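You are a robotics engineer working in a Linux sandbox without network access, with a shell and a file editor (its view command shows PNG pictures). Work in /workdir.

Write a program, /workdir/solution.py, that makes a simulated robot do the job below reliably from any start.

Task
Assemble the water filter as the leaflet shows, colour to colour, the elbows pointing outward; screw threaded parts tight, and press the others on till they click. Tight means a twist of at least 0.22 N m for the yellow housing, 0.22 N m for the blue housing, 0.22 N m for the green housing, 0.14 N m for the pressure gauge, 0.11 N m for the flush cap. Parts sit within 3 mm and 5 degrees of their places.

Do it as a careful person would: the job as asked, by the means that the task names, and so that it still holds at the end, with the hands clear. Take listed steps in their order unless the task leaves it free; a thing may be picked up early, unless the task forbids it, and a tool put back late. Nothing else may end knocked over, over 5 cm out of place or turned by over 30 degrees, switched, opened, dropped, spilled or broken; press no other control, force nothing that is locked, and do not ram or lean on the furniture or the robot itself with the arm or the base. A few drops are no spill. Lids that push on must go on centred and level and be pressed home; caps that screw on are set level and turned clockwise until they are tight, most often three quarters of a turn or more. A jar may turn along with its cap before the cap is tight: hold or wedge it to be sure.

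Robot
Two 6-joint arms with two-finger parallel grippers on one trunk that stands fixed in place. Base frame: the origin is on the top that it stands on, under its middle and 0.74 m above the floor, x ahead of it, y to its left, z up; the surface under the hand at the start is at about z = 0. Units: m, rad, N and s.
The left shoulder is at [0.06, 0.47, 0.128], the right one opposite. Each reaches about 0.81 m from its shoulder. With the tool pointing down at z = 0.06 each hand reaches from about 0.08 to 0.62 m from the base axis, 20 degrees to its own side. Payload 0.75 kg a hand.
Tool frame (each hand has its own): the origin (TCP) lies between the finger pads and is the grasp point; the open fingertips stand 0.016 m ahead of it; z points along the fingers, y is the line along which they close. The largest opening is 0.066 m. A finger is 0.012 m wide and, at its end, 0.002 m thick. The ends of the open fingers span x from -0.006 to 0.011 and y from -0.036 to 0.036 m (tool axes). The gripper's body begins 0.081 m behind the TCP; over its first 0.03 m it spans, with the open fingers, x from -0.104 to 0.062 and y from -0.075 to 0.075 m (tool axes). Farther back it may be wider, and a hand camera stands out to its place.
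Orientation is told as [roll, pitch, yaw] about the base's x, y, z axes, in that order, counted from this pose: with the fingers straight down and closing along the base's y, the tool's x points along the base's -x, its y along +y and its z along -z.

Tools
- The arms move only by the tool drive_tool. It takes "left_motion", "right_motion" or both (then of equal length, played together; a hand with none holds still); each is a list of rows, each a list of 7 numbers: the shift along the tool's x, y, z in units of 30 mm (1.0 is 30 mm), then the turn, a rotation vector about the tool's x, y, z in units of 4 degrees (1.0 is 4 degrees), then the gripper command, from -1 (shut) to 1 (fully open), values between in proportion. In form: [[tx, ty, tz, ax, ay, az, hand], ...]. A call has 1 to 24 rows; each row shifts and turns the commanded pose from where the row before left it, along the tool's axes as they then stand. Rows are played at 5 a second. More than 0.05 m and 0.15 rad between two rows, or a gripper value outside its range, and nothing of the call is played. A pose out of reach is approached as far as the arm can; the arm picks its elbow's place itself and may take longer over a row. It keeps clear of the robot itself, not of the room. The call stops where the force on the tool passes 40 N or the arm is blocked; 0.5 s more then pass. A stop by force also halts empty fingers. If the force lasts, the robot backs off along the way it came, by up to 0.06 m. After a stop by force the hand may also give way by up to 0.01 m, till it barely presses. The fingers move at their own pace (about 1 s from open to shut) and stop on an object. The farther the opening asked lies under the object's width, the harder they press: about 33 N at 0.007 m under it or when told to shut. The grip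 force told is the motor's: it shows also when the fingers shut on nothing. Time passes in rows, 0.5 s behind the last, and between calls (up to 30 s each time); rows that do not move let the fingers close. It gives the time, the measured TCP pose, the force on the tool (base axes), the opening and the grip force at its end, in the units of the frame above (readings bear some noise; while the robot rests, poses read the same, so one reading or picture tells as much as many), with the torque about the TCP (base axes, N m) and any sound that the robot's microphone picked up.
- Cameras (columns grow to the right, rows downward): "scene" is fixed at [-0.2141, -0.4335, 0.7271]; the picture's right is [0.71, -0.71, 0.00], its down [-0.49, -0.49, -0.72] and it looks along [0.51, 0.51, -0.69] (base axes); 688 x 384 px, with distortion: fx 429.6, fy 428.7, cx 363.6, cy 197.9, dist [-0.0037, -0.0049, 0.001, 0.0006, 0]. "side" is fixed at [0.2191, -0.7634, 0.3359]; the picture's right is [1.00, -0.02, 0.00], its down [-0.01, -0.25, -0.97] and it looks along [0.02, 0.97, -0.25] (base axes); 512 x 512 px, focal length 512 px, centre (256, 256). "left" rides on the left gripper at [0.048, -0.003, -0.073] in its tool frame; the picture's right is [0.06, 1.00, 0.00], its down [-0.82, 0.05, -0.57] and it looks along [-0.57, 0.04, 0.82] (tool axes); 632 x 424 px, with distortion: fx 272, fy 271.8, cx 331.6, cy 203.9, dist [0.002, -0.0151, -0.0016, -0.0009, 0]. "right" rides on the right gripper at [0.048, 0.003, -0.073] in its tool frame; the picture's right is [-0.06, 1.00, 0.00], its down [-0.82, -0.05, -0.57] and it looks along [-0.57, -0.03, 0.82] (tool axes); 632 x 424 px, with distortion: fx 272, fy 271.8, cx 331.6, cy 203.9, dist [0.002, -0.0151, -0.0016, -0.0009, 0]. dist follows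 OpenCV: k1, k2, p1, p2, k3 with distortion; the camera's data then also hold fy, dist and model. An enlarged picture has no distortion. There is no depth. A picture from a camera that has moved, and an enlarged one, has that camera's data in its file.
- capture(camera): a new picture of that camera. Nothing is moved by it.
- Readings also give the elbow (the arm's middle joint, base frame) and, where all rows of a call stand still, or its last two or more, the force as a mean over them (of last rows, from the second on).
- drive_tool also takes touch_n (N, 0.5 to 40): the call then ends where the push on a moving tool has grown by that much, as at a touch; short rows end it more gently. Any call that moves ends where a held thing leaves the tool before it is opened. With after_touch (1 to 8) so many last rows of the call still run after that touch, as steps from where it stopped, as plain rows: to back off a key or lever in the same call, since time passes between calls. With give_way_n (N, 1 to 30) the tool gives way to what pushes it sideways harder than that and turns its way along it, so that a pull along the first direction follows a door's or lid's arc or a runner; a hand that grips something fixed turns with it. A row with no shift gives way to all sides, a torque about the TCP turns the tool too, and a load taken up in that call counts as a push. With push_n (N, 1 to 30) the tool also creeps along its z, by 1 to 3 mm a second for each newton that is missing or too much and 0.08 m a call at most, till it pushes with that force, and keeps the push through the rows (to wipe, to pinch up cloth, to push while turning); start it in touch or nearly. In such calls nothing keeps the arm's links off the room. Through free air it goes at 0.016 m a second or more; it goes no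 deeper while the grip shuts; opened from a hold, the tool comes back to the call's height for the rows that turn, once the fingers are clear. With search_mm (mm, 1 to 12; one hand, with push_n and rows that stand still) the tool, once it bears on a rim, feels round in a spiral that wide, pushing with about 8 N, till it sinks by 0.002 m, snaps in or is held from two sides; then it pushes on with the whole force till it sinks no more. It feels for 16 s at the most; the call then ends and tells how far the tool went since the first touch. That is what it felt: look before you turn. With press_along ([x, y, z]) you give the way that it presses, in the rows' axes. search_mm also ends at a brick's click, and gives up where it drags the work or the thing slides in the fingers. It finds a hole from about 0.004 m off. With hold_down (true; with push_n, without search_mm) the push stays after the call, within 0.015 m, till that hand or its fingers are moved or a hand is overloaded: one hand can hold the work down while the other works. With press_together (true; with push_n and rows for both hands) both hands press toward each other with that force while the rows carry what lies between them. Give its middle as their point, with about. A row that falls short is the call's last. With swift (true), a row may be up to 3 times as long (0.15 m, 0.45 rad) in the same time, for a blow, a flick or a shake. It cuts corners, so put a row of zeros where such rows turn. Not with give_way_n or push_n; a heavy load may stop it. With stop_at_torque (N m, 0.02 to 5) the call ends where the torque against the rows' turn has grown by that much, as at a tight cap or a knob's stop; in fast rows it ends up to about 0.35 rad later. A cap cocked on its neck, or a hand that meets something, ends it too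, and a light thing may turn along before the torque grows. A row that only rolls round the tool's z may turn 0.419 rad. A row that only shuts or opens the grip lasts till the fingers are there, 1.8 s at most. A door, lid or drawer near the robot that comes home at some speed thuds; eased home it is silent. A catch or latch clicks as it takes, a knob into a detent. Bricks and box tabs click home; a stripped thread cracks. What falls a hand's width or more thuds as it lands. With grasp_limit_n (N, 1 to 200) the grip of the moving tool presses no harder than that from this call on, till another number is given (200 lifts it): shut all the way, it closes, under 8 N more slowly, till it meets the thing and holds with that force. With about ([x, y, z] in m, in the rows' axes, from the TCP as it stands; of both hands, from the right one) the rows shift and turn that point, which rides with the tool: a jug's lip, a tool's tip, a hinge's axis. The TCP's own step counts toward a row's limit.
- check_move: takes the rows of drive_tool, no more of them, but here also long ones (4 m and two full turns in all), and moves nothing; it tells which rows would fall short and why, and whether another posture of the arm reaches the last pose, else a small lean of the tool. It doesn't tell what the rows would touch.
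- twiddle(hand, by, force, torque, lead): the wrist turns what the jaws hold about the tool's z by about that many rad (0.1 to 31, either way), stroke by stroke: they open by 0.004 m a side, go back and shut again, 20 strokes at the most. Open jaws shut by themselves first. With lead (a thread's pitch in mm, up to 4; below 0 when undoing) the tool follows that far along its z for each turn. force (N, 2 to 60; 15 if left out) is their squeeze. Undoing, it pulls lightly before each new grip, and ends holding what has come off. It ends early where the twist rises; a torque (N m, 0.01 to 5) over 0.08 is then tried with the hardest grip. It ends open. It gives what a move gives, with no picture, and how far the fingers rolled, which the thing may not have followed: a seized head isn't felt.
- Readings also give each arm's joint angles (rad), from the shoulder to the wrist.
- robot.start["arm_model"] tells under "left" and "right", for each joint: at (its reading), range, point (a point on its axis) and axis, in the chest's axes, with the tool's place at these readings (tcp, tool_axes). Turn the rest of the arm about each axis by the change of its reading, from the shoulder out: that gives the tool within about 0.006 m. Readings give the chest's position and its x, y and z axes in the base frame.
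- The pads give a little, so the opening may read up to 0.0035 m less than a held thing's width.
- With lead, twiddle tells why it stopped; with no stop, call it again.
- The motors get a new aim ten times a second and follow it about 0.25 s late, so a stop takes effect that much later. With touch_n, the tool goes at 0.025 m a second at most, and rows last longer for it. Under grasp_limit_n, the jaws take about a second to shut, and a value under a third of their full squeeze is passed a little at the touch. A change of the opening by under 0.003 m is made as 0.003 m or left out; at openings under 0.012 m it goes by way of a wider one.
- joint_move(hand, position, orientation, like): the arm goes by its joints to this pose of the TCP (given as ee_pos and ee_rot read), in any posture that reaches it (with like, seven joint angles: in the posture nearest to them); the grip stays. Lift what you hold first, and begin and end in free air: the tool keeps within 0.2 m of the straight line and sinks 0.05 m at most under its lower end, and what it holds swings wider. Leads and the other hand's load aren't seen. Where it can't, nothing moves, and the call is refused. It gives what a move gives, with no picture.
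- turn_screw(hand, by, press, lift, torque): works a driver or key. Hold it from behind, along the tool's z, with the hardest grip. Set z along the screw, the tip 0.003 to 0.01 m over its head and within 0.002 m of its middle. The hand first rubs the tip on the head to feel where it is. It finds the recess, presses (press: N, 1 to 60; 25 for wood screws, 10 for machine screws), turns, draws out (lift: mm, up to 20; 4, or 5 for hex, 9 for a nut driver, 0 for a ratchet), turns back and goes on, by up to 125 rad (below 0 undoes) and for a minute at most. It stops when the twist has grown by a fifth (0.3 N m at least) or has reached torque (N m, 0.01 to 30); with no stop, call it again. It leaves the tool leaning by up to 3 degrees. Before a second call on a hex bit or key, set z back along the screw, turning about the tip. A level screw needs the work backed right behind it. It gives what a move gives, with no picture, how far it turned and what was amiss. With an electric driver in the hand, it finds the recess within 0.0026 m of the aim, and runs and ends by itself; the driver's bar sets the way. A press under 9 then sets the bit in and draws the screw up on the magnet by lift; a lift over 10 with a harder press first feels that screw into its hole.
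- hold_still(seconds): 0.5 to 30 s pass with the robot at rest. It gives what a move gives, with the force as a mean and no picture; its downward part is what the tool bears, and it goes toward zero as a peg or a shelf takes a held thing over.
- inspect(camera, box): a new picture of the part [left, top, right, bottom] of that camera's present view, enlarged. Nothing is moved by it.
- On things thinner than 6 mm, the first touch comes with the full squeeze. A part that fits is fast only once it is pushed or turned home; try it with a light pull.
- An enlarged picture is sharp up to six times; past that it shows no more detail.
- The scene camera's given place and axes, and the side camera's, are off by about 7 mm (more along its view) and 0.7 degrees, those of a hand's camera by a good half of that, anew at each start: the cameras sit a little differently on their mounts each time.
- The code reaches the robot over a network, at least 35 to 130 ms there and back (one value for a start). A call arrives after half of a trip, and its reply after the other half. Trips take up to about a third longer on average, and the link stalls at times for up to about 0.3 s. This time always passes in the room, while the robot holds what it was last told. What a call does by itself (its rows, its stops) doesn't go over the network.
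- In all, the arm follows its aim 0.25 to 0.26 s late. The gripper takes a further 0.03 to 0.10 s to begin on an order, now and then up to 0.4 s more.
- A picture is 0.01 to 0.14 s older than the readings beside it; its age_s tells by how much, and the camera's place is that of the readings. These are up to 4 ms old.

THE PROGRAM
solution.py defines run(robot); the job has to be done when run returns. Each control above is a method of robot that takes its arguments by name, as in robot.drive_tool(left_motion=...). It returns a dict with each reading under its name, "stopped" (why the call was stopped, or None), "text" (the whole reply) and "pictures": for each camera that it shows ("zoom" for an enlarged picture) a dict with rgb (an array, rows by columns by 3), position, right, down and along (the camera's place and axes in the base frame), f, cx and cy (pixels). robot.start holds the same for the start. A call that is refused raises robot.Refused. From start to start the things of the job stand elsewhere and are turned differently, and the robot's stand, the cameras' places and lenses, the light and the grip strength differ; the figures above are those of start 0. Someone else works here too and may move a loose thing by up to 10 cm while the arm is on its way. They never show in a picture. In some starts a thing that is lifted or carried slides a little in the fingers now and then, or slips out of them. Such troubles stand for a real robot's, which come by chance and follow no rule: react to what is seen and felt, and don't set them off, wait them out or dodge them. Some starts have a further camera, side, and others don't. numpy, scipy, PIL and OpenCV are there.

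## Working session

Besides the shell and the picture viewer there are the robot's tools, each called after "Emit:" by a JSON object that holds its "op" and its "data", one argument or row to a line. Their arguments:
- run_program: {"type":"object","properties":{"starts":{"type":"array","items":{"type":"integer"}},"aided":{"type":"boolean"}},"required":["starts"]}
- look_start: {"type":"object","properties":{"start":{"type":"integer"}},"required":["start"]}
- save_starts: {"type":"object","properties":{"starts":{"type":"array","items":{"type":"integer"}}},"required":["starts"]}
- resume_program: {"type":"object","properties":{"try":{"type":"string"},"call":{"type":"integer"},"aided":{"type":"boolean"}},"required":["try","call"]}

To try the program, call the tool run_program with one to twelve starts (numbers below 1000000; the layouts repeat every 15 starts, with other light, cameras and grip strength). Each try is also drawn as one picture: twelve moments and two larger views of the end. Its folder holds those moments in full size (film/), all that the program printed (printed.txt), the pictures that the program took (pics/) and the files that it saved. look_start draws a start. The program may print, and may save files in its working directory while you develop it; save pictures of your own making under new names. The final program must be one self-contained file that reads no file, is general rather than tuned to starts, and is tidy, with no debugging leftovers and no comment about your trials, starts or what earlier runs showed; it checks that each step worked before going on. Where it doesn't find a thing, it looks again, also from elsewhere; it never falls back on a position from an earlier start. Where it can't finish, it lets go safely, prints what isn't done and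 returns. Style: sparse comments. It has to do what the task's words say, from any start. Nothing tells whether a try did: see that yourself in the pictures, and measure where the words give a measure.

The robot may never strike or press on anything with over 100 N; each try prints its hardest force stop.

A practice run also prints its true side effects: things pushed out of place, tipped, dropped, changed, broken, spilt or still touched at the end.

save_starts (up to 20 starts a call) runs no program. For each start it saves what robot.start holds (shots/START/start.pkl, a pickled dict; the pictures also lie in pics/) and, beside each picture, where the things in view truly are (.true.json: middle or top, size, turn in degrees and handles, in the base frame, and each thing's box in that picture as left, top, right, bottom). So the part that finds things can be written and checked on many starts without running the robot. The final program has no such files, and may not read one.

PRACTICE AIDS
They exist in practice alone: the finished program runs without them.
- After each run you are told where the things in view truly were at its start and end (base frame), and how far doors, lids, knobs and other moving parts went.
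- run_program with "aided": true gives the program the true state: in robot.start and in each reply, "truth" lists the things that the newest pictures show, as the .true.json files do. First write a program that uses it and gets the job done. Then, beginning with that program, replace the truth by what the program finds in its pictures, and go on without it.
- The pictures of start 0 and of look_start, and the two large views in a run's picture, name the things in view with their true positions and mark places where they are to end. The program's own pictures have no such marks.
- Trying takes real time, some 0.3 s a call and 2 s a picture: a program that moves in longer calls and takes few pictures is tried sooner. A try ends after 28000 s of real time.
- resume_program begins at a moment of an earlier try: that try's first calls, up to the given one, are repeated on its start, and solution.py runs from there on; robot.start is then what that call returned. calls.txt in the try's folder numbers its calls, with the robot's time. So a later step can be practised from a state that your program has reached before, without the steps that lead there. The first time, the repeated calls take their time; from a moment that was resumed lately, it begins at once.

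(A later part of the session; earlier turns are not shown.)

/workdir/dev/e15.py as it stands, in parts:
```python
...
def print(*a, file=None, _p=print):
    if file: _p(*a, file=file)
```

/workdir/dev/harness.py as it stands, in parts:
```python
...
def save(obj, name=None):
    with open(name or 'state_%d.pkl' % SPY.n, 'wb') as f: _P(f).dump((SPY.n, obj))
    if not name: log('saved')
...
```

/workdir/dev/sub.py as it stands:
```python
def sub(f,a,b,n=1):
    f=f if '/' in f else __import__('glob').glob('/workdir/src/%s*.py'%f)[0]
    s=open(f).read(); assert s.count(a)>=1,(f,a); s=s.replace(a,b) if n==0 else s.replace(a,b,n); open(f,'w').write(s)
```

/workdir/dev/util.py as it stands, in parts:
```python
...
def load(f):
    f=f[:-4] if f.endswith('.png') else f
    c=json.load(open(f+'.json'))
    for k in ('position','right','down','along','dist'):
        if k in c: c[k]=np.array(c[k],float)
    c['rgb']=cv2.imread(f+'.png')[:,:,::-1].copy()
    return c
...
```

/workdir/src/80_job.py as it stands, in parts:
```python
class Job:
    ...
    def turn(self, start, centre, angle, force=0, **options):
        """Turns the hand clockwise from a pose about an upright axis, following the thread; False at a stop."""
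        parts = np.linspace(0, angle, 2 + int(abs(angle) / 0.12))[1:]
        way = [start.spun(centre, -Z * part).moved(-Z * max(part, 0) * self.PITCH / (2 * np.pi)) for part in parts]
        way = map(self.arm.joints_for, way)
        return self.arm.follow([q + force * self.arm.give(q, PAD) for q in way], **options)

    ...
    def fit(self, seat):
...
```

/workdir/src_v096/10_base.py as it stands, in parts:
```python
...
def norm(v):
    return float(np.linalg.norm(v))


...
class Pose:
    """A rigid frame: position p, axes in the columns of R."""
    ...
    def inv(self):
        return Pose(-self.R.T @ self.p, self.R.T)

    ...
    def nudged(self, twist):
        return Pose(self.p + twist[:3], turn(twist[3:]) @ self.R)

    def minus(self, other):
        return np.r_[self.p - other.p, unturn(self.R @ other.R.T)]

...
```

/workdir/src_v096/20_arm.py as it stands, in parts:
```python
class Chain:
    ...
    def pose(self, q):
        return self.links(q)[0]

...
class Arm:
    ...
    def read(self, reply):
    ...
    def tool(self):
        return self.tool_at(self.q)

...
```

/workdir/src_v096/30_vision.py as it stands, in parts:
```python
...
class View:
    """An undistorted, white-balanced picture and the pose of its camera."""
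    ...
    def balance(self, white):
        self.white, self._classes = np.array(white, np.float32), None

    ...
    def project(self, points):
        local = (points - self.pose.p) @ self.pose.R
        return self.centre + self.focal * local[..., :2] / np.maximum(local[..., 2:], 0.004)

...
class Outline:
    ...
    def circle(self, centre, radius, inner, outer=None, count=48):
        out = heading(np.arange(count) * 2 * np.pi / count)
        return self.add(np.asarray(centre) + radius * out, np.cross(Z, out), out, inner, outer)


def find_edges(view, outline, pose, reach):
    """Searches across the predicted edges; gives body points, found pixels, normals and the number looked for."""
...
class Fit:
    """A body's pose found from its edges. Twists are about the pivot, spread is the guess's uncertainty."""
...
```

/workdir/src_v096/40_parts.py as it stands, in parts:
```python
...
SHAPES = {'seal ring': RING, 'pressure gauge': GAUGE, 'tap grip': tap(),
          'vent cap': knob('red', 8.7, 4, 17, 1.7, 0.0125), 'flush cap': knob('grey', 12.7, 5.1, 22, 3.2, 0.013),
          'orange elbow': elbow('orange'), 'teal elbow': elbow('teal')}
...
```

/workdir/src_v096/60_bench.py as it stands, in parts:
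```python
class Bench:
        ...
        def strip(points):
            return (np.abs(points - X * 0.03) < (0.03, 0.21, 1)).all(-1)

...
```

```bash
cd /workdir && sed -n 60,150p src/40_parts.py; cat dev/harness.py | head -75; cat dev/same.py | head -40
```

```text
        core, along = np.mean(self.radii) * out + Z * 0.002, np.cross(Z, out)
        for side in (1, -1):
            outward = side * unit(np.cross(along, eye - core))
            wide = np.sign((outward * out).sum(1))[:, None] * out * np.diff(self.radii)
            yield core + (wide + np.sign(outward[:, 2:]) * Z * self.thickness) / 2, along, outward, self.colour


class Block:
    """A box with rounded edges."""

    def __init__(self, centre, half, rounding, colour):
        self.centre, self.half, self.rounding, self.colour = np.array(centre), np.array(half), rounding, colour

    def contains(self, points):
        beyond = np.maximum(np.abs(points - self.centre) - self.half + self.rounding, 0)
        return np.linalg.norm(beyond, axis=-1) < self.rounding - 3e-4

    def edges(self, eye):
        core, axes = self.half - self.rounding, np.eye(3)
        for i in range(3):
            for a, b in ((a * axes[i - 1], b * axes[i - 2]) for a in (1, -1) for b in (1, -1)):
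                corner = self.centre + (a + b) * core
                outward = unit(np.cross(axes[i], eye - corner))
                outward *= np.sign(outward @ (a + b))
                if min(outward @ a, outward @ b) > 0:
                    points = corner + self.rounding * outward + np.arange(-core[i], core[i], 0.0012)[:, None] * axes[i]
                    yield points, axes[i], outward, self.colour


class Shape:
    """A part's looks and how it is held. Its origin is the middle of its foot; a spout or blade lies along x.

    level: the height of its most telling cross-section. sway: how far it may swing between the pads. ease: how far
    the hand may lean with it. falls: each way it can lie, as its tilt and the side that it tilts to, in degrees.
    rough: the depth of its flutes.
    """

    def __init__(self, pieces, colour, radius, height, level, hold,
                 width=None, boxes=None, period=0, sway=0.06, ease=0.35, falls=(), rough=0.0):
        self.pieces, self.colour, self.radius, self.height, self.level, self.hold = pieces, colour, radius, height, level, hold
        self.width, self.period, self.sway, self.ease, self.rough = width or 2 * radius, period, sway, ease, rough
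        self.opening = min(MAX_OPEN, self.width + 0.02)
        self.boxes = boxes or [((0, 0, 0), (0, 0, height), radius)]
        self.skin = np.concatenate([circles(swell, np.linspace(low[2], high[2], 2 + int((high[2] - low[2]) / 0.025))) + (x, 0, 0)
                                    for low, high, swell in self.boxes for x in {low[0], high[0]}])
        self.span = np.hypot(*self.skin[:, :2].T).max()
        across = np.arange(-self.span, self.span, 0.001)
        cloud = lattice(across, across, np.arange(0.0005, height, 0.001))
        cloud = cloud[self.contains(cloud)]
        bulk = cloud[np.hypot(*cloud[:, :2].T) > 0.005, 2]
        self.hull, self.middle = cloud[ConvexHull(cloud).vertices], Z * (bulk.min() + bulk.max()) / 2
        self.rests = [Pose()] + [self.resting(turn(Y * tilt) @ turn(-Z * side)) for tilt, side in np.radians(falls)]

    def resting(self, R):
        """The pose with these axes that lies on a floor, its middle over the origin."""
        return Pose(-R @ self.middle * [1, 1, 0] + Z * (0.0005 - (self.hull @ R[2]).min()), R)

    def turns(self, rest, step):
        """The turns about the upright that make a resting part look different."""
        return np.arange(0, (2 * np.pi if np.sin(rest.tilt) > 0.1 else self.period or step) - 1e-6, step)

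    def contains(self, points):
        return np.any([piece.contains(points) for piece in self.pieces], axis=0)

    def __call__(self, eye):
        outline = Outline(self.rough)
        for piece in self.pieces:
            for points, along, outward, colour in piece.edges(eye):
                if len(points):
                    ray = points[:, None] + np.r_[1:12, 12:110:4][:, None] / 1000 * unit(eye - points)[:, None]
                    outline.add(points, along, outward, colour, keep=~self.contains(ray).any(1))
        return outline

    def hand(self, yaw, lean, aside=0.0):
        """The tool's pose, in the part's frame, for a grip."""
        return Pose(Z * self.hold + heading(yaw) * 0.003 * (lean < 0), tool_axes(yaw, lean)) @ Pose(Y * aside - PAD)


def cartridge(c):
    band = {'yellow': 'white', 'blue': 'black', 'green': None}[c]
    body = Lathe([(0, 0, c), (15.9, 0, c), (15.9, 20.5, band), (15.9, 39.7, c), (15.9, 69.8, band), (15.9, 86, c), (15.9, 95, c),
                  (12.8, 100, c), (0, 100, c)])
    return Shape([body], c, 0.016, 0.1, 0.093, 0.042, ease=0.1, falls=[(90, 0)])


def housing(c):
    cap = Lathe([(0, 99, c), (26.6, 99, c), (26.6, 111.3, c), (24.6, 115.8, c), (0, 115.8, c)])
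    nipple = Lathe([(0, 116, None), (4, 116, 'white'), (4, 124.8, 'white'), (3, 125.8, 'white'), (0, 125.8, None)])
    collar = Lathe([(0, 0, None), (26.8, 0, c), (26.8, 21, None), (0, 21, None)], flank=0.8)
    boxes = [((0, 0, 0), (0, 0, 0.116), 0.027), ((0, 0, 0.116), (0, 0, 0.126), 0.004)]
    return Shape([cap, nipple, collar], c, 0.027, 0.126, 0.11, 0.107,


import pickle, io, os, sys, time as _time
LOG = open('log.txt', 'w', buffering=1)
np.set_printoptions(suppress=True, linewidth=200, precision=4)
def log(*a):
    print('[%d]' % SPY.n, *[np.round(x, 2) if isinstance(x, (np.ndarray, float)) else x for x in a], file=LOG)
class Spy:
    def __init__(s, r): s.r = r; s.n = 0; s.start = r.start; s.Refused = r.Refused; s.truth = r.start.get('truth'); s.last = r.start; s.all = []
    def watch(s, out):
        now = things(); old = s.__dict__.setdefault('old', {}); L = out if 't' in out else s.last
        for name in {t['name'] for t in now}:
            P = [t for t in now if t['name'] == name]
            for t in P:
                c = np.array(t['centre']); d = min([norm(c - o) for o in old.get(name, [])], default=0)
                far = min(norm(c - L[k + '_ee_pos']) for k in SIDES)
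                if d > 0.004 and far > (0.075 if 'housing' in name else 0.035) and (name in old): log('MOVED', name, t['centre'], t['tilt'], 'by', d * 1000, 'hand', far * 1000)
            if len(P) >= len(old.get(name, [])): old[name] = [np.array(t['centre']) for t in P]
            else: old[name] = (old[name] + [np.array(t['centre']) for t in P])[-6:]
    def __getattr__(s, k):
        f = getattr(s.r, k)
        def g(**kw):
            out = f(**kw); s.n += 1
            if out.get('truth'): s.truth = out['truth']; s.watch(out)
            if 't' in out: s.last = out
            extra = [l for l in out['text'].split('\n') if l.strip() and 'joints allow' not in l and not l.startswith(('t:', 'left_', 'right_', 'chest', 'truth', 'stops so far'))] if k not in ('capture', 'inspect', 'check_move') else []
            if extra or out.get('stopped'): log('   ', k, out.get('stopped') or '', ' | '.join(extra)[:400])
            return out
        return g
class _P(pickle.Pickler):
    def persistent_id(s, o):
        if isinstance(o, Spy): return ('spy', 0)
        if isinstance(o, type) and globals().get(o.__name__) is o and o.__module__ == __name__: return ('cls', o.__name__)
        if isinstance(o, Shape): return ('shape', [k for k, v in SHAPES.items() if v is o][0])
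class _U(pickle.Unpickler):
    def persistent_load(s, p): return SPY if p[0] == 'spy' else globals()[p[1]] if p[0] == 'cls' else SHAPES[p[1]]
def save(obj, name=None):
    with open(name or 'state_%d.pkl' % SPY.n, 'wb') as f: _P(f).dump((SPY.n, obj))
    if not name: log('saved')
def load(path, n=None):
    SPY.n, obj = _U(open('/workdir/runs/' + path, 'rb')).load(); SPY.n = n or SPY.n; return obj
def spy(robot):
    global SPY; SPY = Spy(robot); return SPY
def things():
    t = SPY.truth; return t if isinstance(t, list) else t['things']
def tpose(t):
    y = np.radians(t['yaw']) + {'orange elbow': np.pi, 'tap grip': np.pi / 2}.get(t['name'], 0)
    return Pose([*t['centre'][:2], t['foot_top_z'][0]], turn(Z * y))
def zoom(cam, P, size):
    c = SPY.cams[cam]; d = np.array(P) - c['position']; z = d @ c['along']
    u, v = c['cx'] + c['f'] * (d @ c['right']) / z, c['cy'] + c['f'] * (d @ c['down']) / z
    H, W = c['rgb'].shape[:2]; h = size * c['f'] / z / 2; w = h * W / H
    u = np.clip(u, w, W - w); v = np.clip(v, h, H - h)
    r = SPY.inspect(camera=cam, box=[int(max(0, u - w)), int(max(0, v - h)), int(min(W, u + w)), int(min(H, v + h))]); log('zoom', cam); return r
def show(view, items, name, **extra):
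    im = np.clip(view.image * 215, 0, 255).astype(np.uint8)[..., ::-1].copy()
    im[view.hidden > .5] = im[view.hidden > .5] * .7 + np.array([40, 0, 40])
    for P, col in items:
        if len(P):
            for u in np.round(view.project(np.array(P))).astype(int):
                if 0 <= u[0] < im.shape[1] and 0 <= u[1] < im.shape[0]: im[u[1], u[0]] = col
    cv2.imwrite('v%04d_%s.png' % (SPY.n, name), im)
    with open('v%04d_%s.pkl' % (SPY.n, name), 'wb') as f: pickle.dump(dict(raw=np.clip(view.raw,0,255).astype(np.uint8), white=view.white, p=view.pose.p, R=view.pose.R, hidden=view.hidden.astype(np.uint8), focal=view.focal, centre=view.centre, **extra), f)

import glob,re,sys,types,pickle,numpy as np
def build(d):
    text=''.join(open(f).read() for f in sorted(glob.glob(d+'/*.py')))
    text=''.join(l for l in text.splitlines(True) if not re.match(r'^\s*(if (fit|base): )?(log|dbg|dump|save)\(',l))
    m=types.ModuleType('m'); exec(text,m.__dict__); return m
A,B=build(sys.argv[1]),build('src')
rng=np.random.default_rng(0)
for k in A.SHAPES:
    for eye in rng.normal(size=(5,3))*.1:
        a,b=A.SHAPES[k](eye),B.SHAPES[k](eye)
        assert all(np.allclose(getattr(a,n),getattr(b,n)) for n in('points','along','outward')) and a.inner==b.inner
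    for n,v in A.SHAPES[k].__dict__.items():
        if isinstance(v,(int,float,np.ndarray)): assert np.allclose(v,getattr(B.SHAPES[k],n)),(k,n)
class Rob:
    def check_move(s,**k): return {'text':''}
def state(lib,p):
    class U(pickle.Unpickler):
        def persistent_load(s,p): return Rob() if p[0]=='spy' else getattr(lib,p[1]) if p[0]=='cls' else lib.SHAPES[p[1]]
    return U(open(p,'rb')).load()[1][0]
P=rng.uniform([0,-.4,0],[.6,.4,.2],(3000,3)); n=0
for f in sorted(glob.glob('runs/087_start80/state_*.pkl')+glob.glob('runs/087_start49/state_1*.pkl')):
    out=[]
    for lib in (A,B):
        j=state(lib,f); seat=next(s for s in j.seats if not s.part); part=next(p for p in j.bench.parts if p.name==seat.name and p.pose and not p.seat)
        leg=lib.Planner(j.bench,part).plan(seat); c=j.caught_on(part)
        out.append(np.r_[j.bench.space().gaps(P).ravel(),leg.hand.p,leg.hand.R.ravel(),leg.target.p,leg.target.R.ravel(),c is None])
    assert np.allclose(*out),f; n+=1
print('same',n)
```

```bash
cd /workdir && cat > dev/h1.py <<'E'
import glob,re,sys,types,pickle,json,numpy as np
from PIL import Image
np.set_printoptions(suppress=True, linewidth=200, precision=2)
def build(d):
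    text=''.join(open(f).read() for f in sorted(glob.glob(d+'/*.py')))
    m=types.ModuleType('m'); m.log=lambda *a: None; m.dbg=lambda *a,**k: None; exec(text,m.__dict__); return m
L=build('src')
def view_of(d):
    v=L.View.__new__(L.View); v.raw=d['raw']; v.balance(d['white']); v.pose=L.Pose(d['p'],d['R']); v.hidden=d['hidden'].copy(); v.focal=d['focal']; v.centre=d['centre']; v.size=np.array(v.raw.shape[1::-1]); return v
if __name__=='__main__':
    d=pickle.load(open('runs/100_start124/v0167_hand.pkl','rb')); tool=L.Pose(d['tp'],d['tR']); mount=tool.inv@L.Pose(d['p'],d['R']); grip=tool.inv@L.Pose(d['pp'],d['pR']); g0=grip
    shape=L.SHAPES[d['part']]; X,Y,Z=np.eye(3)
    for n in (190,192,195):
        pic=json.load(open(f'runs/098_start124/pics/{n}_left.json')); pic['rgb']=np.array(Image.open(f'runs/098_start124/pics/{n}_left.png').convert('RGB'))
        view=L.View(pic,d['white']); tool=view.pose@mount.inv; print(n, tool.p*1000, tool.R[:,2])
        depth=L.TIP-grip(shape.skin)[:,2].min()
        spreads=np.array([0.003,0.0007,0.003,0.008,shape.sway,1e-4])
        slides=[np.r_[tool.R@X*x-Z*down,tool.R@Y*sway*shape.sway] for down in np.arange(0,max(.009,depth),.004) for x,sway in ((0,0),(.004,0),(-.004,0),(0,1.5),(0,-1.5))[:5 if down<.009 else 1]]
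        held=L.Fit(view,shape,tool@grip,spreads*[.3,1,.3,1,.4,1],(5,3,2),tool(L.PAD),tool.R); spreads[2]=max(.003,depth/4)
        print('  held',(tool.inv@held.pose).minus(g0)*1000,held.count,held.merit)
        fits=[L.Fit(view,shape,tool@grip,spreads,(12,6,3,2),start=(tool@grip).nudged(t),pivot=tool(L.PAD),axes=tool.R) for t in slides]
        for f in sorted(fits,key=lambda f:-f.merit)[:4]: print('  slid',(tool.inv@f.pose).minus(g0)*1000,f.count,round(f.merit,1))
        slid=max(fits,key=lambda f:f.merit); fit=slid if slid.count>1.15*held.count+5 else held; grip=tool.inv@fit.pose
E
python3 dev/h1.py; for n in 184 187 190 192 195 211; do cut -c1-150 runs/098_start124/pics/${n}_left.json; echo; done
```

```text
190 [510.66 311.54 110.47] [-0.06  0.02 -1.  ]
  held [-1.31 -0.43 -0.69 12.28 -1.66 -0.  ] 122 114.71282854215231
  slid [-1.32 -0.42 -0.7  12.08 -1.77 -0.  ] 123 119.3
  slid [-1.31 -0.42 -0.71 12.16 -1.82 -0.  ] 123 119.2
  slid [-1.32 -0.44 -0.67 12.33 -1.57 -0.  ] 123 119.2
  slid [-1.32 -0.42 -0.71 12.08 -1.87 -0.  ] 122 118.3
192 [308.02 141.97 168.73] [-0.02  0.04 -1.  ]
  held [-1.48 -0.61 -1.19 13.66 -7.91  0.04] 97 96.3430764636987
  slid [-1.47 -0.62 -1.19 14.1  -7.92  0.04] 100 99.9
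  slid [-1.47 -0.62 -1.19 14.08 -7.9   0.04] 99 98.9
  slid [-1.48 -0.63 -1.19 14.11 -7.92  0.04] 99 98.9
  slid [-1.47 -0.64 -1.19 14.47 -7.89  0.04] 99 98.8
195 [311.17 139.64 126.02] [-0.02  0.04 -1.  ]
  held [-1.51 -0.6  -1.22 13.51 -8.15  0.04] 92 91.99673237930367
  slid [-1.49 -0.6  -1.22 13.94 -8.01  0.04] 95 95.0
  slid [-1.52 -0.57 -1.2  12.69 -7.96  0.04] 95 95.0
  slid [-1.51 -0.58 -1.22 13.43 -8.15  0.04] 94 94.0
  slid [-1.52 -0.55 -1.2  12.37 -7.95  0.04] 94 94.0
{"position": [0.4721, 0.3198, 0.2133], "right": [0.2239, 0.9746, -0.0031], "down": [0.825, -0.1878, 0.5331], "along": [0.5189, -0.122, -0.8461], "f": 

{"position": [0.4719, 0.3206, 0.126], "right": [0.2289, 0.9735, -0.0013], "down": [0.823, -0.1928, 0.5343], "along": [0.5199, -0.1234, -0.8453], "f": 

{"position": [0.4722, 0.322, 0.1787], "right": [0.2325, 0.9726, 0.0031], "down": [0.8251, -0.199, 0.5288], "along": [0.5149, -0.1203, -0.8488], "f": 2

{"position": [0.2788, 0.1702, 0.2365], "right": [0.688, 0.7255, 0.0157], "down": [0.6055, -0.5859, 0.5385], "along": [0.3999, -0.361, -0.8424], "f": 2

{"position": [0.282, 0.1679, 0.1938], "right": [0.6881, 0.7255, 0.015], "down": [0.6058, -0.5858, 0.5383], "along": [0.3993, -0.3613, -0.8426], "f": 2

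{"position": [0.2612, 0.1885, 0.1972], "right": [0.6749, 0.7379, 0.0042], "down": [0.5875, -0.5407, 0.602], "along": [0.4465, -0.4039, -0.7984], "f": 
```

```bash
cd /workdir && sed -n 166,182p runs/100_start124/calls.txt | awk '{printf "%s:%s:%s ", $1,$2,substr($4,1,3)}'; echo; ls runs/100_start124/pics/*.json | sed 's/.*\///' | sort -n | sed -n 60,70p | while read f; do echo $f $(cut -c1-60 runs/100_start124/pics/$f); done; cat > solution.py <<'E'
def run(robot):
    s = robot.start
    print(s['t'], s['left_ee_pos'], s['left_ee_rot'], s['left_joint angles'], s['left_ft_force'], s['left_opening'], s['left_finger_force'], s.get('heard'))
    r = robot.capture(camera='left')
    T = r['truth']
    T = T['things'] if isinstance(T, dict) and 'things' in T else T
    print(str([t for t in T if 'yellow cartridge' in str(t)])[:600])
E
```

```text
166:244.6:dri 167:244.7:cap 168:249.9:dri 169:250.0:cap 170:253.2:dri 171:253.2:cap 172:256.2:dri 173:258.0:dri 174:259.8:dri 175:261.4:dri 176:263.0:dri 177:264.2:dri 178:265.4:dri 179:266.6:dri 180:267.8:dri 181:268.6:dri 182:269.8:dri 
184_right.json {"position": [0.2645, -0.09, 0.1413], "right": [-0.8551, 0.5
188_left.json {"position": [0.4714, 0.3187, 0.2131], "right": [0.2225, 0.9
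190_left.json {"position": [0.4729, 0.3205, 0.1273], "right": [0.2204, 0.9
196_left.json {"position": [0.4724, 0.319, 0.1812], "right": [0.2271, 0.97
199_left.json {"position": [0.2823, 0.1698, 0.2381], "right": [0.6882, 0.7
201_left.json {"position": [0.2831, 0.1699, 0.1933], "right": [0.6878, 0.7
215_left.json {"position": [0.2812, 0.1703, 0.2466], "right": [0.6903, 0.7
217_left.json {"position": [0.3363, 0.4272, 0.2106], "right": [0.2264, 0.9
220_left.json {"position": [0.3396, 0.4307, 0.1252], "right": [0.2266, 0.9
223_left.json {"position": [0.3387, 0.4319, 0.1835], "right": [0.2312, 0.9
225_left.json {"position": [0.2922, 0.085, 0.2382], "right": [0.857, 0.515
```

Emit:
{"op": "resume_program", "data": {
  "try": "098_start124",
  "call": 167,
  "aided": true
}}

```text
start 124: the program ran to its end; ended at 246 s after 1 calls; force stops 0; side effects: prefilter cartridge0 is still touched; picture: runs/101_start124/film.png
truly, at the start (base frame, m): seal ring middle [0.445, 0.124, 0.029], turned -93.0 degrees; seal ring middle [0.44, 0.036, 0.029], turned -93.0 degrees; seal ring middle [0.436, -0.052, 0.029], turned -93.0 degrees; yellow cartridge middle [0.516, 0.308, 0.05], turned -56.0 degrees; yellow housing middle [0.413, -0.29, 0.063], turned -59.0 degrees; vent cap middle [0.178, -0.155, 0.009], turned -88.0 degrees; blue cartridge middle [0.382, 0.419, 0.05], turned -112.0 degrees; blue housing middle [0.435, -0.158, 0.063], turned -64.0 degrees; vent cap middle [0.207, -0.216, 0.009], turned -75.0 degrees; green cartridge middle [0.403, 0.246, 0.05], turned -118.0 degrees; green housing middle [0.311, -0.192, 0.063], turned -85.0 degrees; vent cap middle [0.149, -0.273, 0.009], turned -57.0 degrees; orange elbow middle [0.337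, 0.238, 0.019], turned 174.0 degrees; teal elbow middle [0.273, 0.341, 0.019], turned -7.0 degrees; tap grip middle [0.209, 0.29, 0.015], turned 27.0 degrees; pressure gauge middle [0.144, 0.337, 0.016], turned -117.0 degrees
truly, at the end (base frame, m): seal ring middle [0.312, 0.132, 0.038], turned -139.0 degrees; seal ring middle [0.313, 0.04, 0.038], turned -158.0 degrees; seal ring middle [0.312, -0.052, 0.038], turned -34.0 degrees; yellow cartridge middle [0.309, 0.134, 0.118], turned -83.0 degrees; yellow housing middle [0.413, -0.29, 0.063], turned -59.0 degrees; vent cap middle [0.178, -0.155, 0.009], turned -88.0 degrees; blue cartridge middle [0.382, 0.419, 0.05], turned -112.0 degrees; blue housing middle [0.435, -0.158, 0.063], turned -64.0 degrees; vent cap middle [0.207, -0.216, 0.009], turned -75.0 degrees; green cartridge middle [0.403, 0.246, 0.05], turned -118.0 degrees; green housing middle [0.311, -0.192, 0.063], turned -85.0 degrees; vent cap middle [0.149, -0.273, 0.009], turned -57.0 degrees; orange elbow middle [0.337, 0.238, 0.019], turned 174.0 degrees; teal elbow middle [0.273, 0.341, 0.019], turned -7.0 degrees; tap grip middle [0.209, 0.29, 0.015], turned 27.0 degrees; pressure gauge middle [0.144, 0.337, 0.016], turned -117.0 degrees
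246.4 [0.3119, 0.1421, 0.1179] [0.026, -0.115, -0.826] [0.934, 0.164, 0.0, 1.74, -0.044, 1.127, 0.126] [0.8, -0.9, 2.7] 0.0296 33.2 None
[{'name': 'yellow cartridge', 'centre': [0.309, 0.134, 0.118], 'size': [0.032, 0.032, 0.1], 'yaw': -83.0, 'tilt': 9, 'foot_top_z': [0.065, 0.171]}]
```

Emit:
{"op": "resume_program", "data": {
  "try": "098_start124",
  "call": 168,
  "aided": true
}}

```text
start 124: the program ran to its end; ended at 248 s after 1 calls; force stops 0; side effects: prefilter cartridge0 is still touched; picture: runs/102_start124/film.png
truly, at the start (base frame, m): seal ring middle [0.445, 0.124, 0.029], turned -93.0 degrees; seal ring middle [0.44, 0.036, 0.029], turned -93.0 degrees; seal ring middle [0.436, -0.052, 0.029], turned -93.0 degrees; yellow cartridge middle [0.516, 0.308, 0.05], turned -56.0 degrees; yellow housing middle [0.413, -0.29, 0.063], turned -59.0 degrees; vent cap middle [0.178, -0.155, 0.009], turned -88.0 degrees; blue cartridge middle [0.382, 0.419, 0.05], turned -112.0 degrees; blue housing middle [0.435, -0.158, 0.063], turned -64.0 degrees; vent cap middle [0.207, -0.216, 0.009], turned -75.0 degrees; green cartridge middle [0.403, 0.246, 0.05], turned -118.0 degrees; green housing middle [0.311, -0.192, 0.063], turned -85.0 degrees; vent cap middle [0.149, -0.273, 0.009], turned -57.0 degrees; orange elbow middle [0.337, 0.238, 0.019], turned 174.0 degrees; teal elbow middle [0.273, 0.341, 0.019], turned -7.0 degrees; tap grip middle [0.209, 0.29, 0.015], turned 27.0 degrees; pressure gauge middle [0.144, 0.337, 0.016], turned -117.0 degrees
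truly, at the end (base frame, m): seal ring middle [0.312, 0.132, 0.038], turned -139.0 degrees; seal ring middle [0.313, 0.04, 0.038], turned -158.0 degrees; seal ring middle [0.312, -0.052, 0.038], turned -34.0 degrees; yellow cartridge middle [0.31, 0.134, 0.116], turned -82.0 degrees; yellow housing middle [0.413, -0.29, 0.063], turned -59.0 degrees; vent cap middle [0.178, -0.155, 0.009], turned -88.0 degrees; blue cartridge middle [0.382, 0.419, 0.05], turned -112.0 degrees; blue housing middle [0.435, -0.158, 0.063], turned -64.0 degrees; vent cap middle [0.207, -0.216, 0.009], turned -75.0 degrees; green cartridge middle [0.403, 0.246, 0.05], turned -118.0 degrees; green housing middle [0.311, -0.192, 0.063], turned -85.0 degrees; vent cap middle [0.149, -0.273, 0.009], turned -57.0 degrees; orange elbow middle [0.337, 0.238, 0.019], turned 174.0 degrees; teal elbow middle [0.273, 0.341, 0.019], turned -7.0 degrees; tap grip middle [0.209, 0.29, 0.015], turned 27.0 degrees; pressure gauge middle [0.144, 0.337, 0.016], turned -117.0 degrees
248.0 [0.3129, 0.1422, 0.1164] [0.025, -0.112, -0.82] [0.932, 0.169, 0.0, 1.738, -0.04, 1.127, 0.127] [0.6, -0.8, 2.6] 0.0296 33.2 None
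[{'name': 'yellow cartridge', 'centre': [0.31, 0.134, 0.116], 'size': [0.032, 0.032, 0.1], 'yaw': -82.0, 'tilt': 9, 'foot_top_z': [0.063, 0.169]}]
```

```bash
cd /workdir && cp solution.py dev/peek.py; cp dev/clean_096.py solution.py
```

```text
(no output)
```

```bash
cd /workdir && cat > dev/h2.py <<'E'
import sys; sys.path.insert(0,'dev')
from h1 import *
import cv2
d=pickle.load(open('runs/100_start124/v0167_hand.pkl','rb')); tool=L.Pose(d['tp'],d['tR']); mount=tool.inv@L.Pose(d['p'],d['R']); g0=tool.inv@L.Pose(d['pp'],d['pR'])
g0=g0.nudged(np.array([-1.48,-0.61,-1.19,13.66,-7.91,0])/1000)
shape=L.SHAPES[d['part']]; X,Y,Z=np.eye(3); rng=np.random.default_rng(0)
pic=json.load(open('runs/098_start124/pics/195_left.json')); pic['rgb']=np.array(Image.open('runs/098_start124/pics/195_left.png').convert('RGB'))
for k in range(14):
    grip=g0.nudged(rng.normal(size=6)*[.0002,.0001,.0003,.003,.004,0.5]*[1,1,1,1,1,0])@L.Pose(R=L.turn(Z*rng.uniform(0,6)))
    view=L.View(pic,d['white']*(1+rng.normal()*.03)); tool=view.pose@mount.inv
    depth=L.TIP-grip(shape.skin)[:,2].min()
    spreads=np.array([0.003,0.0007,0.003,0.008,shape.sway,1e-4])
    slides=[np.r_[tool.R@X*x-Z*down,tool.R@Y*sway*shape.sway] for down in np.arange(0,max(.009,depth),.004) for x,sway in ((0,0),(.004,0),(-.004,0),(0,1.5),(0,-1.5))[:5 if down<.009 else 1]]
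    held=L.Fit(view,shape,tool@grip,spreads*[.3,1,.3,1,.4,1],(5,3,2),tool(L.PAD),tool.R); spreads[2]=max(.003,depth/4)
    fits=[L.Fit(view,shape,tool@grip,spreads,(12,6,3,2),start=(tool@grip).nudged(t),pivot=tool(L.PAD),axes=tool.R) for t in slides]
    far=[f for f in fits if np.linalg.norm((tool.inv@f.pose).minus(g0)[:3])>.003]
    f=max(far,key=lambda f:f.merit); print('held',held.count,held.wanted,'far',(tool.inv@f.pose).minus(g0)*1000,f.count,f.wanted,round(f.merit,1))
    if k==0 or f.count>best: 
        best=f.count; ims=[]
        for fit in (held,f):
            im=cv2.resize(np.clip(view.image*215,0,255).astype(np.uint8)[...,::-1],None,fx=2,fy=2); o=shape(fit.pose.inv(view.pose.p))
            for u in view.project(fit.pose(np.array(o.points))): cv2.circle(im,tuple(np.int32(u*2+.5).tolist()),1,(255,0,255),-1)
            for u in L.find_edges(view,o,fit.pose,2)[1]: cv2.circle(im,tuple(np.int32(u*2+.5).tolist()),2,(0,255,0),-1)
            ims.append(im[:,330:1000])
        cv2.imwrite('/tmp/h2.png',np.hstack(ims))
E
python3 dev/h2.py
```

```text
held 93 312 far [   6.34    0.16   12.62  207.44   23.59 2635.08] 92 320 78.5
held 91 312 far [   1.39   -0.12   17.78   13.25   -3.26 1905.07] 65 312 62.7
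held 95 312 far [   5.7    -0.15   12.53  149.78   47.71 2254.63] 60 316 50.8
held 90 308 far [   0.95    0.14   21.57   27.8     7.88 2152.22] 59 316 55.1
held 95 312 far [  1.43  -0.15  17.84   6.22  16.03 678.85] 61 312 58.7
held 91 308 far [    1.34    -0.21    17.56    -5.87    32.41 -1362.92] 64 312 61.6
held 95 312 far [    6.96    -0.       9.22  -153.09   125.33 -2012.48] 108 320 95.8
held 96 312 far [   1.52   -0.11   16.67   -3.37   25.68 -544.48] 55 312 53.0
held 96 312 far [   6.4     0.09   11.93  190.27   36.81 2501.21] 91 316 79.7
held 95 312 far [   6.91    0.01    9.68  139.27  100.98 1732.72] 112 320 97.7
held 90 312 far [   6.14   -0.14    8.58  -43.15  148.84 -688.38] 74 320 62.2
held 97 312 far [   1.48   -0.13   17.17   -4.51   28.9  -892.6 ] 60 312 57.1
held 93 312 far [    1.09     0.12    20.45   -25.23    35.77 -1596.7 ] 57 316 53.9
held 91 308 far [   6.93   -0.01    9.32  153.68   83.01 1962.66] 106 316 93.0
```

View /tmp/h2.png

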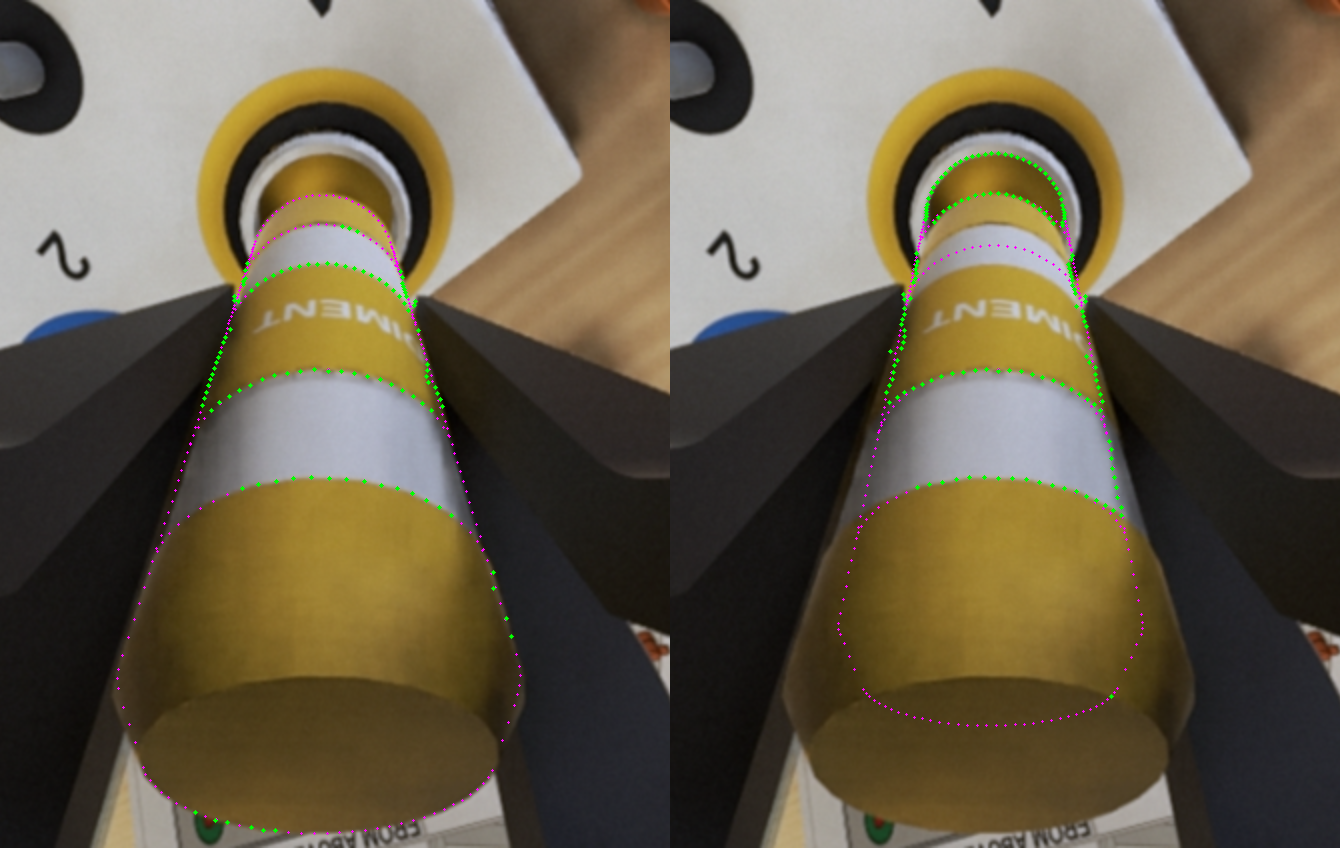

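```bash
cd /workdir && python3 - <<'E'
import glob,re,numpy as np
rows=[]; total={}
for f in sorted(glob.glob('runs/0[678]*/log.txt')):
    step=''; prev=None
    for l in open(f):
        if 'STEP' in l: step=l.split('STEP')[1].strip(); prev=None
        if ' shut ' in l: prev=None
        m=re.match(r'\[(\d+)\]\s+in hand \[(.*)\] (\d+) ([\d.]+) (\d+) (\d+)',l)
        if m:
            v=np.array(m[2].split(),float); c,h,s=int(m[3]),int(m[5]),int(m[6]); k=step.split(' on ')[0]; total[k]=total.get(k,0)+1
            if s>1.15*h+5: rows.append((k,f.split('/')[1],m[1],v,h,s,prev))
            prev=c
print(total)
for k,r,n,v,h,s,p in sorted(rows,key=lambda r:(r[0],r[1])):
    if np.linalg.norm(v[:3])>2 or np.linalg.norm(v[3:5])>60: print(k,r,n,np.round(v[[0,2,4]]).astype(int),'held',h,'slid',s,'prev',p,'%.1f'%(s/max(h,1)))
E
```

```text
{'seal ring': 862, 'yellow cartridge': 284, 'blue cartridge': 306, 'green cartridge': 459, 'yellow housing': 469, 'blue housing': 451, 'green housing': 286, 'vent cap': 859, 'flush cap': 428, 'pressure gauge': 341, 'tap grip': 291, 'orange elbow': 301, 'teal elbow': 450, '': 15}
 070_start35 437 [-2  6 17] held 24 slid 38 prev None 1.6
 070_start35 557 [  4 -10 -10] held 55 slid 73 prev None 1.3
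blue cartridge 060_start33 179 [ 0  4 -1] held 109 slid 165 prev 176 1.5
blue cartridge 069_start36 274 [ -4  -1 -28] held 6 slid 15 prev 176 2.5
blue cartridge 087_start65 197 [ 0  2 -1] held 94 slid 162 prev 169 1.7
blue housing 079_start41 416 [-2  2 -2] held 64 slid 81 prev None 1.3
blue housing 080_start52 336 [1 3 2] held 50 slid 85 prev 77 1.7
blue housing 081_start69 379 [1 6 3] held 52 slid 103 prev 92 2.0
blue housing 087_start65 382 [ 5 19  0] held 7 slid 101 prev None 14.4
blue housing 087_start80 500 [ 3 -2  0] held 32 slid 43 prev None 1.3
flush cap 060_start34 590 [-2  2 12] held 23 slid 42 prev None 1.8
flush cap 069_start22 1862 [-1  4 20] held 31 slid 43 prev None 1.4
flush cap 069_start22 2202 [-3  2 13] held 14 slid 43 prev None 3.1
flush cap 071_start38 1059 [-2  5  4] held 47 slid 80 prev None 1.7
flush cap 080_start62 593 [1 3 1] held 31 slid 56 prev 54 1.8
green cartridge 079_start47 302 [ 0 15 -2] held 28 slid 110 prev None 3.9
green cartridge 081_start65 222 [ 0 20 -9] held 33 slid 139 prev None 4.2
green cartridge 087_start49 237 [ -1  21 -78] held 18 slid 75 prev None 4.2
green cartridge 087_start49 252 [0 4 1] held 40 slid 121 prev 112 3.0
green cartridge 087_start80 230 [-1 23 -7] held 24 slid 117 prev None 4.9
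green housing 080_start61 412 [-1  5  1] held 67 slid 91 prev 102 1.4
green housing 087_start92 416 [-1  6  1] held 40 slid 88 prev 86 2.2
orange elbow 063_start35 3750 [ 0  5 73] held 44 slid 82 prev None 1.9
orange elbow 069_start31 2053 [  1   0 -66] held 108 slid 130 prev None 1.2
orange elbow 069_start31 2068 [ 0  7 41] held 45 slid 57 prev None 1.3
orange elbow 069_start31 2072 [ 1 -1 68] held 55 slid 86 prev 57 1.6
orange elbow 087_start49 1000 [ 6 20 48] held 7 slid 98 prev None 14.0
orange elbow 087_start49 1161 [ 1  0 35] held 56 slid 75 prev None 1.3
orange elbow 087_start49 1248 [ 4  1 24] held 46 slid 64 prev None 1.4
pressure gauge 060_start33 859 [  3   2 -17] held 5 slid 57 prev 39 11.4
pressure gauge 069_start35 1900 [-2  3  4] held 52 slid 68 prev 41 1.3
pressure gauge 079_start42 776 [ -2  -1 -84] held 47 slid 82 prev 90 1.7
pressure gauge 080_start61 730 [ 0  5 26] held 17 slid 74 prev 51 4.4
pressure gauge 081_start64 892 [  1   3 -21] held 27 slid 39 prev 76 1.4
pressure gauge 081_start64 1093 [ -1   4 -39] held 19 slid 40 prev 69 2.1
pressure gauge 081_start68 758 [ -2   0 -69] held 38 slid 65 prev 83 1.7
pressure gauge 081_start72 850 [ 1  3 18] held 55 slid 74 prev 67 1.3
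pressure gauge 083_start76 720 [ 1 10  4] held 11 slid 92 prev 51 8.4
pressure gauge 084_start77 717 [ 1  3 -5] held 17 slid 49 prev 64 2.9
pressure gauge 084_start86 883 [ -2   0 -73] held 55 slid 86 prev 72 1.6
pressure gauge 087_start47 817 [ 1  5 -6] held 19 slid 44 prev 84 2.3
pressure gauge 087_start47 865 [ -3  -4 -34] held 23 slid 35 prev 36 1.5
pressure gauge 087_start49 843 [ -1   0 -74] held 52 slid 74 prev 73 1.4
seal ring 060_start39 121 [ 4  0 -5] held 6 slid 66 prev None 11.0
seal ring 063_start31 245 [ -3   8 -93] held 3 slid 16 prev None 5.3
seal ring 063_start31 452 [ -2   6 -62] held 4 slid 20 prev None 5.0
seal ring 063_start31 688 [ -4   7 -60] held 4 slid 19 prev None 4.8
seal ring 063_start34 395 [  1   4 194] held 29 slid 68 prev None 2.3
seal ring 063_start34 639 [ 1  5 68] held 17 slid 37 prev None 2.2
seal ring 063_start34 784 [ -2   7 -93] held 2 slid 19 prev None 9.5
seal ring 063_start34 955 [ -4   7 -66] held 3 slid 18 prev None 6.0
seal ring 063_start35 133 [ 5  0 -1] held 6 slid 70 prev None 11.7
seal ring 063_start39 103 [ 4 -2  4] held 6 slid 67 prev None 11.2
seal ring 069_start22 92 [ 5  0 -2] held 5 slid 71 prev None 14.2
seal ring 069_start35 110 [5 0 7] held 6 slid 69 prev None 11.5
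seal ring 071_start32 116 [ 4  0 -3] held 17 slid 66 prev None 3.9
seal ring 071_start32 140 [ 5  0 -6] held 7 slid 72 prev None 10.3
seal ring 071_start33 176 [4 0 0] held 12 slid 66 prev None 5.5
seal ring 075_start32 297 [ 0  1 50] held 14 slid 27 prev None 1.9
seal ring 075_start32 301 [ -1   3 -26] held 24 slid 33 prev 28 1.4
seal ring 079_start42 114 [  4   0 -13] held 3 slid 64 prev None 21.3
seal ring 079_start46 89 [4 0 3] held 26 slid 63 prev None 2.4
seal ring 079_start47 94 [ 4  0 -2] held 7 slid 66 prev None 9.4
seal ring 079_start48 92 [ 4  0 -9] held 24 slid 65 prev None 2.7
seal ring 079_start49 114 [4 0 5] held 33 slid 67 prev None 2.0
seal ring 079_start50 92 [ 5  0 -2] held 5 slid 70 prev None 14.0
seal ring 079_start50 112 [ 4  0 -2] held 8 slid 65 prev None 8.1
seal ring 080_start58 93 [4 0 6] held 4 slid 67 prev None 16.8
seal ring 080_start58 137 [4 1 1] held 5 slid 69 prev None 13.8
seal ring 084_start80 142 [4 0 0] held 37 slid 71 prev None 1.9
seal ring 084_start82 113 [ 4  0 -2] held 19 slid 68 prev None 3.6
seal ring 084_start83 116 [ 5  0 -5] held 8 slid 70 prev None 8.8
seal ring 087_start47 97 [4 0 0] held 6 slid 66 prev None 11.0
seal ring 087_start49 121 [4 0 5] held 2 slid 67 prev None 33.5
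seal ring 087_start80 140 [5 0 6] held 5 slid 68 prev None 13.6
seal ring 087_start90 114 [4 0 6] held 5 slid 65 prev None 13.0
tap grip 083_start73 799 [ -2   2 -32] held 19 slid 31 prev 27 1.6
tap grip 083_start79 855 [-1  4  5] held 26 slid 38 prev 28 1.5
tap grip 087_start47 1027 [ 3  5 44] held 25 slid 41 prev 50 1.6
tap grip 087_start80 1171 [ 2 -1 72] held 21 slid 62 prev None 3.0
tap grip 088_start80 1030 [-8  1 19] held 3 slid 45 prev None 15.0
teal elbow 069_start31 2165 [-5  2  0] held 53 slid 106 prev None 2.0
teal elbow 080_start56 1008 [ -5   2 -21] held 8 slid 59 prev None 7.4
teal elbow 080_start60 952 [-1  4  6] held 66 slid 81 prev 77 1.2
teal elbow 083_start79 959 [ 0  4 -8] held 78 slid 97 prev 102 1.2
vent cap 071_start32 1594 [ 1 -2 29] held 44 slid 59 prev None 1.3
vent cap 080_start54 519 [ -1   2 -13] held 40 slid 55 prev 56 1.4
vent cap 081_start66 732 [-2 -5  1] held 13 slid 32 prev 29 2.5
yellow cartridge 063_start39 240 [0 4 8] held 84 slid 118 prev 165 1.4
yellow cartridge 069_start35 267 [ -3  -4 -43] held 45 slid 60 prev 147 1.3
yellow cartridge 079_start47 159 [ 5  2 15] held 22 slid 46 prev 148 2.1
yellow cartridge 079_start47 170 [ 0 17 -4] held 27 slid 146 prev 46 5.4
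yellow cartridge 080_start57 164 [ 0 12 -1] held 17 slid 127 prev 144 7.5
yellow cartridge 083_start66 170 [ 0  5 -5] held 65 slid 111 prev 141 1.7
yellow housing 079_start40 273 [0 5 1] held 54 slid 102 prev 103 1.9
yellow housing 080_start53 395 [ 7 -5 -1] held 26 slid 78 prev None 3.0
yellow housing 080_start53 413 [ 4 -7  0] held 27 slid 64 prev None 2.4
yellow housing 080_start53 423 [ 1 -6  0] held 22 slid 78 prev 62 3.5
yellow housing 080_start60 229 [ 1 -2 -1] held 65 slid 82 prev 79 1.3
yellow housing 080_start62 291 [0 6 1] held 50 slid 94 prev 94 1.9
yellow housing 081_start65 276 [1 6 1] held 49 slid 82 prev 93 1.7
yellow housing 084_start80 417 [3 2 0] held 9 slid 21 prev None 2.3
yellow housing 087_start80 298 [1 4 1] held 51 slid 105 prev 97 2.1
```

```bash
cd /workdir/dev && python3 - <<'E'
from sub import sub
sub('80', '''        fit = slid if slid.count > 1.15 * held.count + 5 else held
''', '''        # A seat of the same colour can pass for the part's foot, so a long slide needs clearer proof.
        doubt = np.clip(norm(slid.pose.p - held.pose.p) / 0.005, 1.15, 2)
        fit = slid if slid.count > doubt * held.count + 5 else held
''')
E
cd /workdir && cat > dev/around.py <<'E'
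import sys,glob
from PIL import Image, ImageDraw
rows=[]
for arg in sys.argv[1:]:
    run,call=arg.split(':'); call=int(call)
    caps=[int(l.split()[0]) for l in open(f'runs/{run}/calls.txt') if l.split()[-1] in('capture','inspect')]
    fs=[f for f in sorted(glob.glob(f'runs/{run}/pics/*.png'),key=lambda s:int(s.split('/')[-1].split('_')[0])) if '/000_' not in f]
    k=sum(c<call for c in caps); rows.append([(fs[i],f'{run} call {caps[i]}') for i in (k-3,k-2,k-1,k+2)])
M=Image.new('RGB',(474*4,318*len(rows)))
for r,row in enumerate(rows):
    for i,(f,t) in enumerate(row):
        im=Image.open(f).convert('RGB').resize((474,318)); ImageDraw.Draw(im).text((4,4),t,fill=(255,0,0)); M.paste(im,(474*i,318*r))
M.save('/tmp/around.png')
E
python3 dev/around.py 098_start126:773 098_start134:791; sed -n 764,776p runs/098_start126/calls.txt | tr '\n' ';'; echo; sed -n 783,794p runs/098_start134/calls.txt | tr '\n' ';'
```

```text
764 1264.4 s drive_tool;765 1264.5 s capture;766 1266.6 s drive_tool;767 1266.7 s capture;768 1268.7 s drive_tool;769 1270.6 s drive_tool;770 1272.3 s drive_tool;771 1273.5 s drive_tool;772 1273.6 s capture;773 1278.2 s drive_tool;774 1279.0 s joint_move;775 1279.8 s joint_move;776 1280.6 s drive_tool;
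783 1335.9 s drive_tool;784 1338.6 s drive_tool;785 1340.2 s drive_tool;786 1341.9 s drive_tool;787 1343.5 s drive_tool;788 1345.2 s drive_tool;789 1346.8 s drive_tool;790 1351.3 s drive_tool;791 1353.1 s drive_tool;792 1354.0 s joint_move;793 1354.8 s joint_move;794 1355.7 s drive_tool;
```

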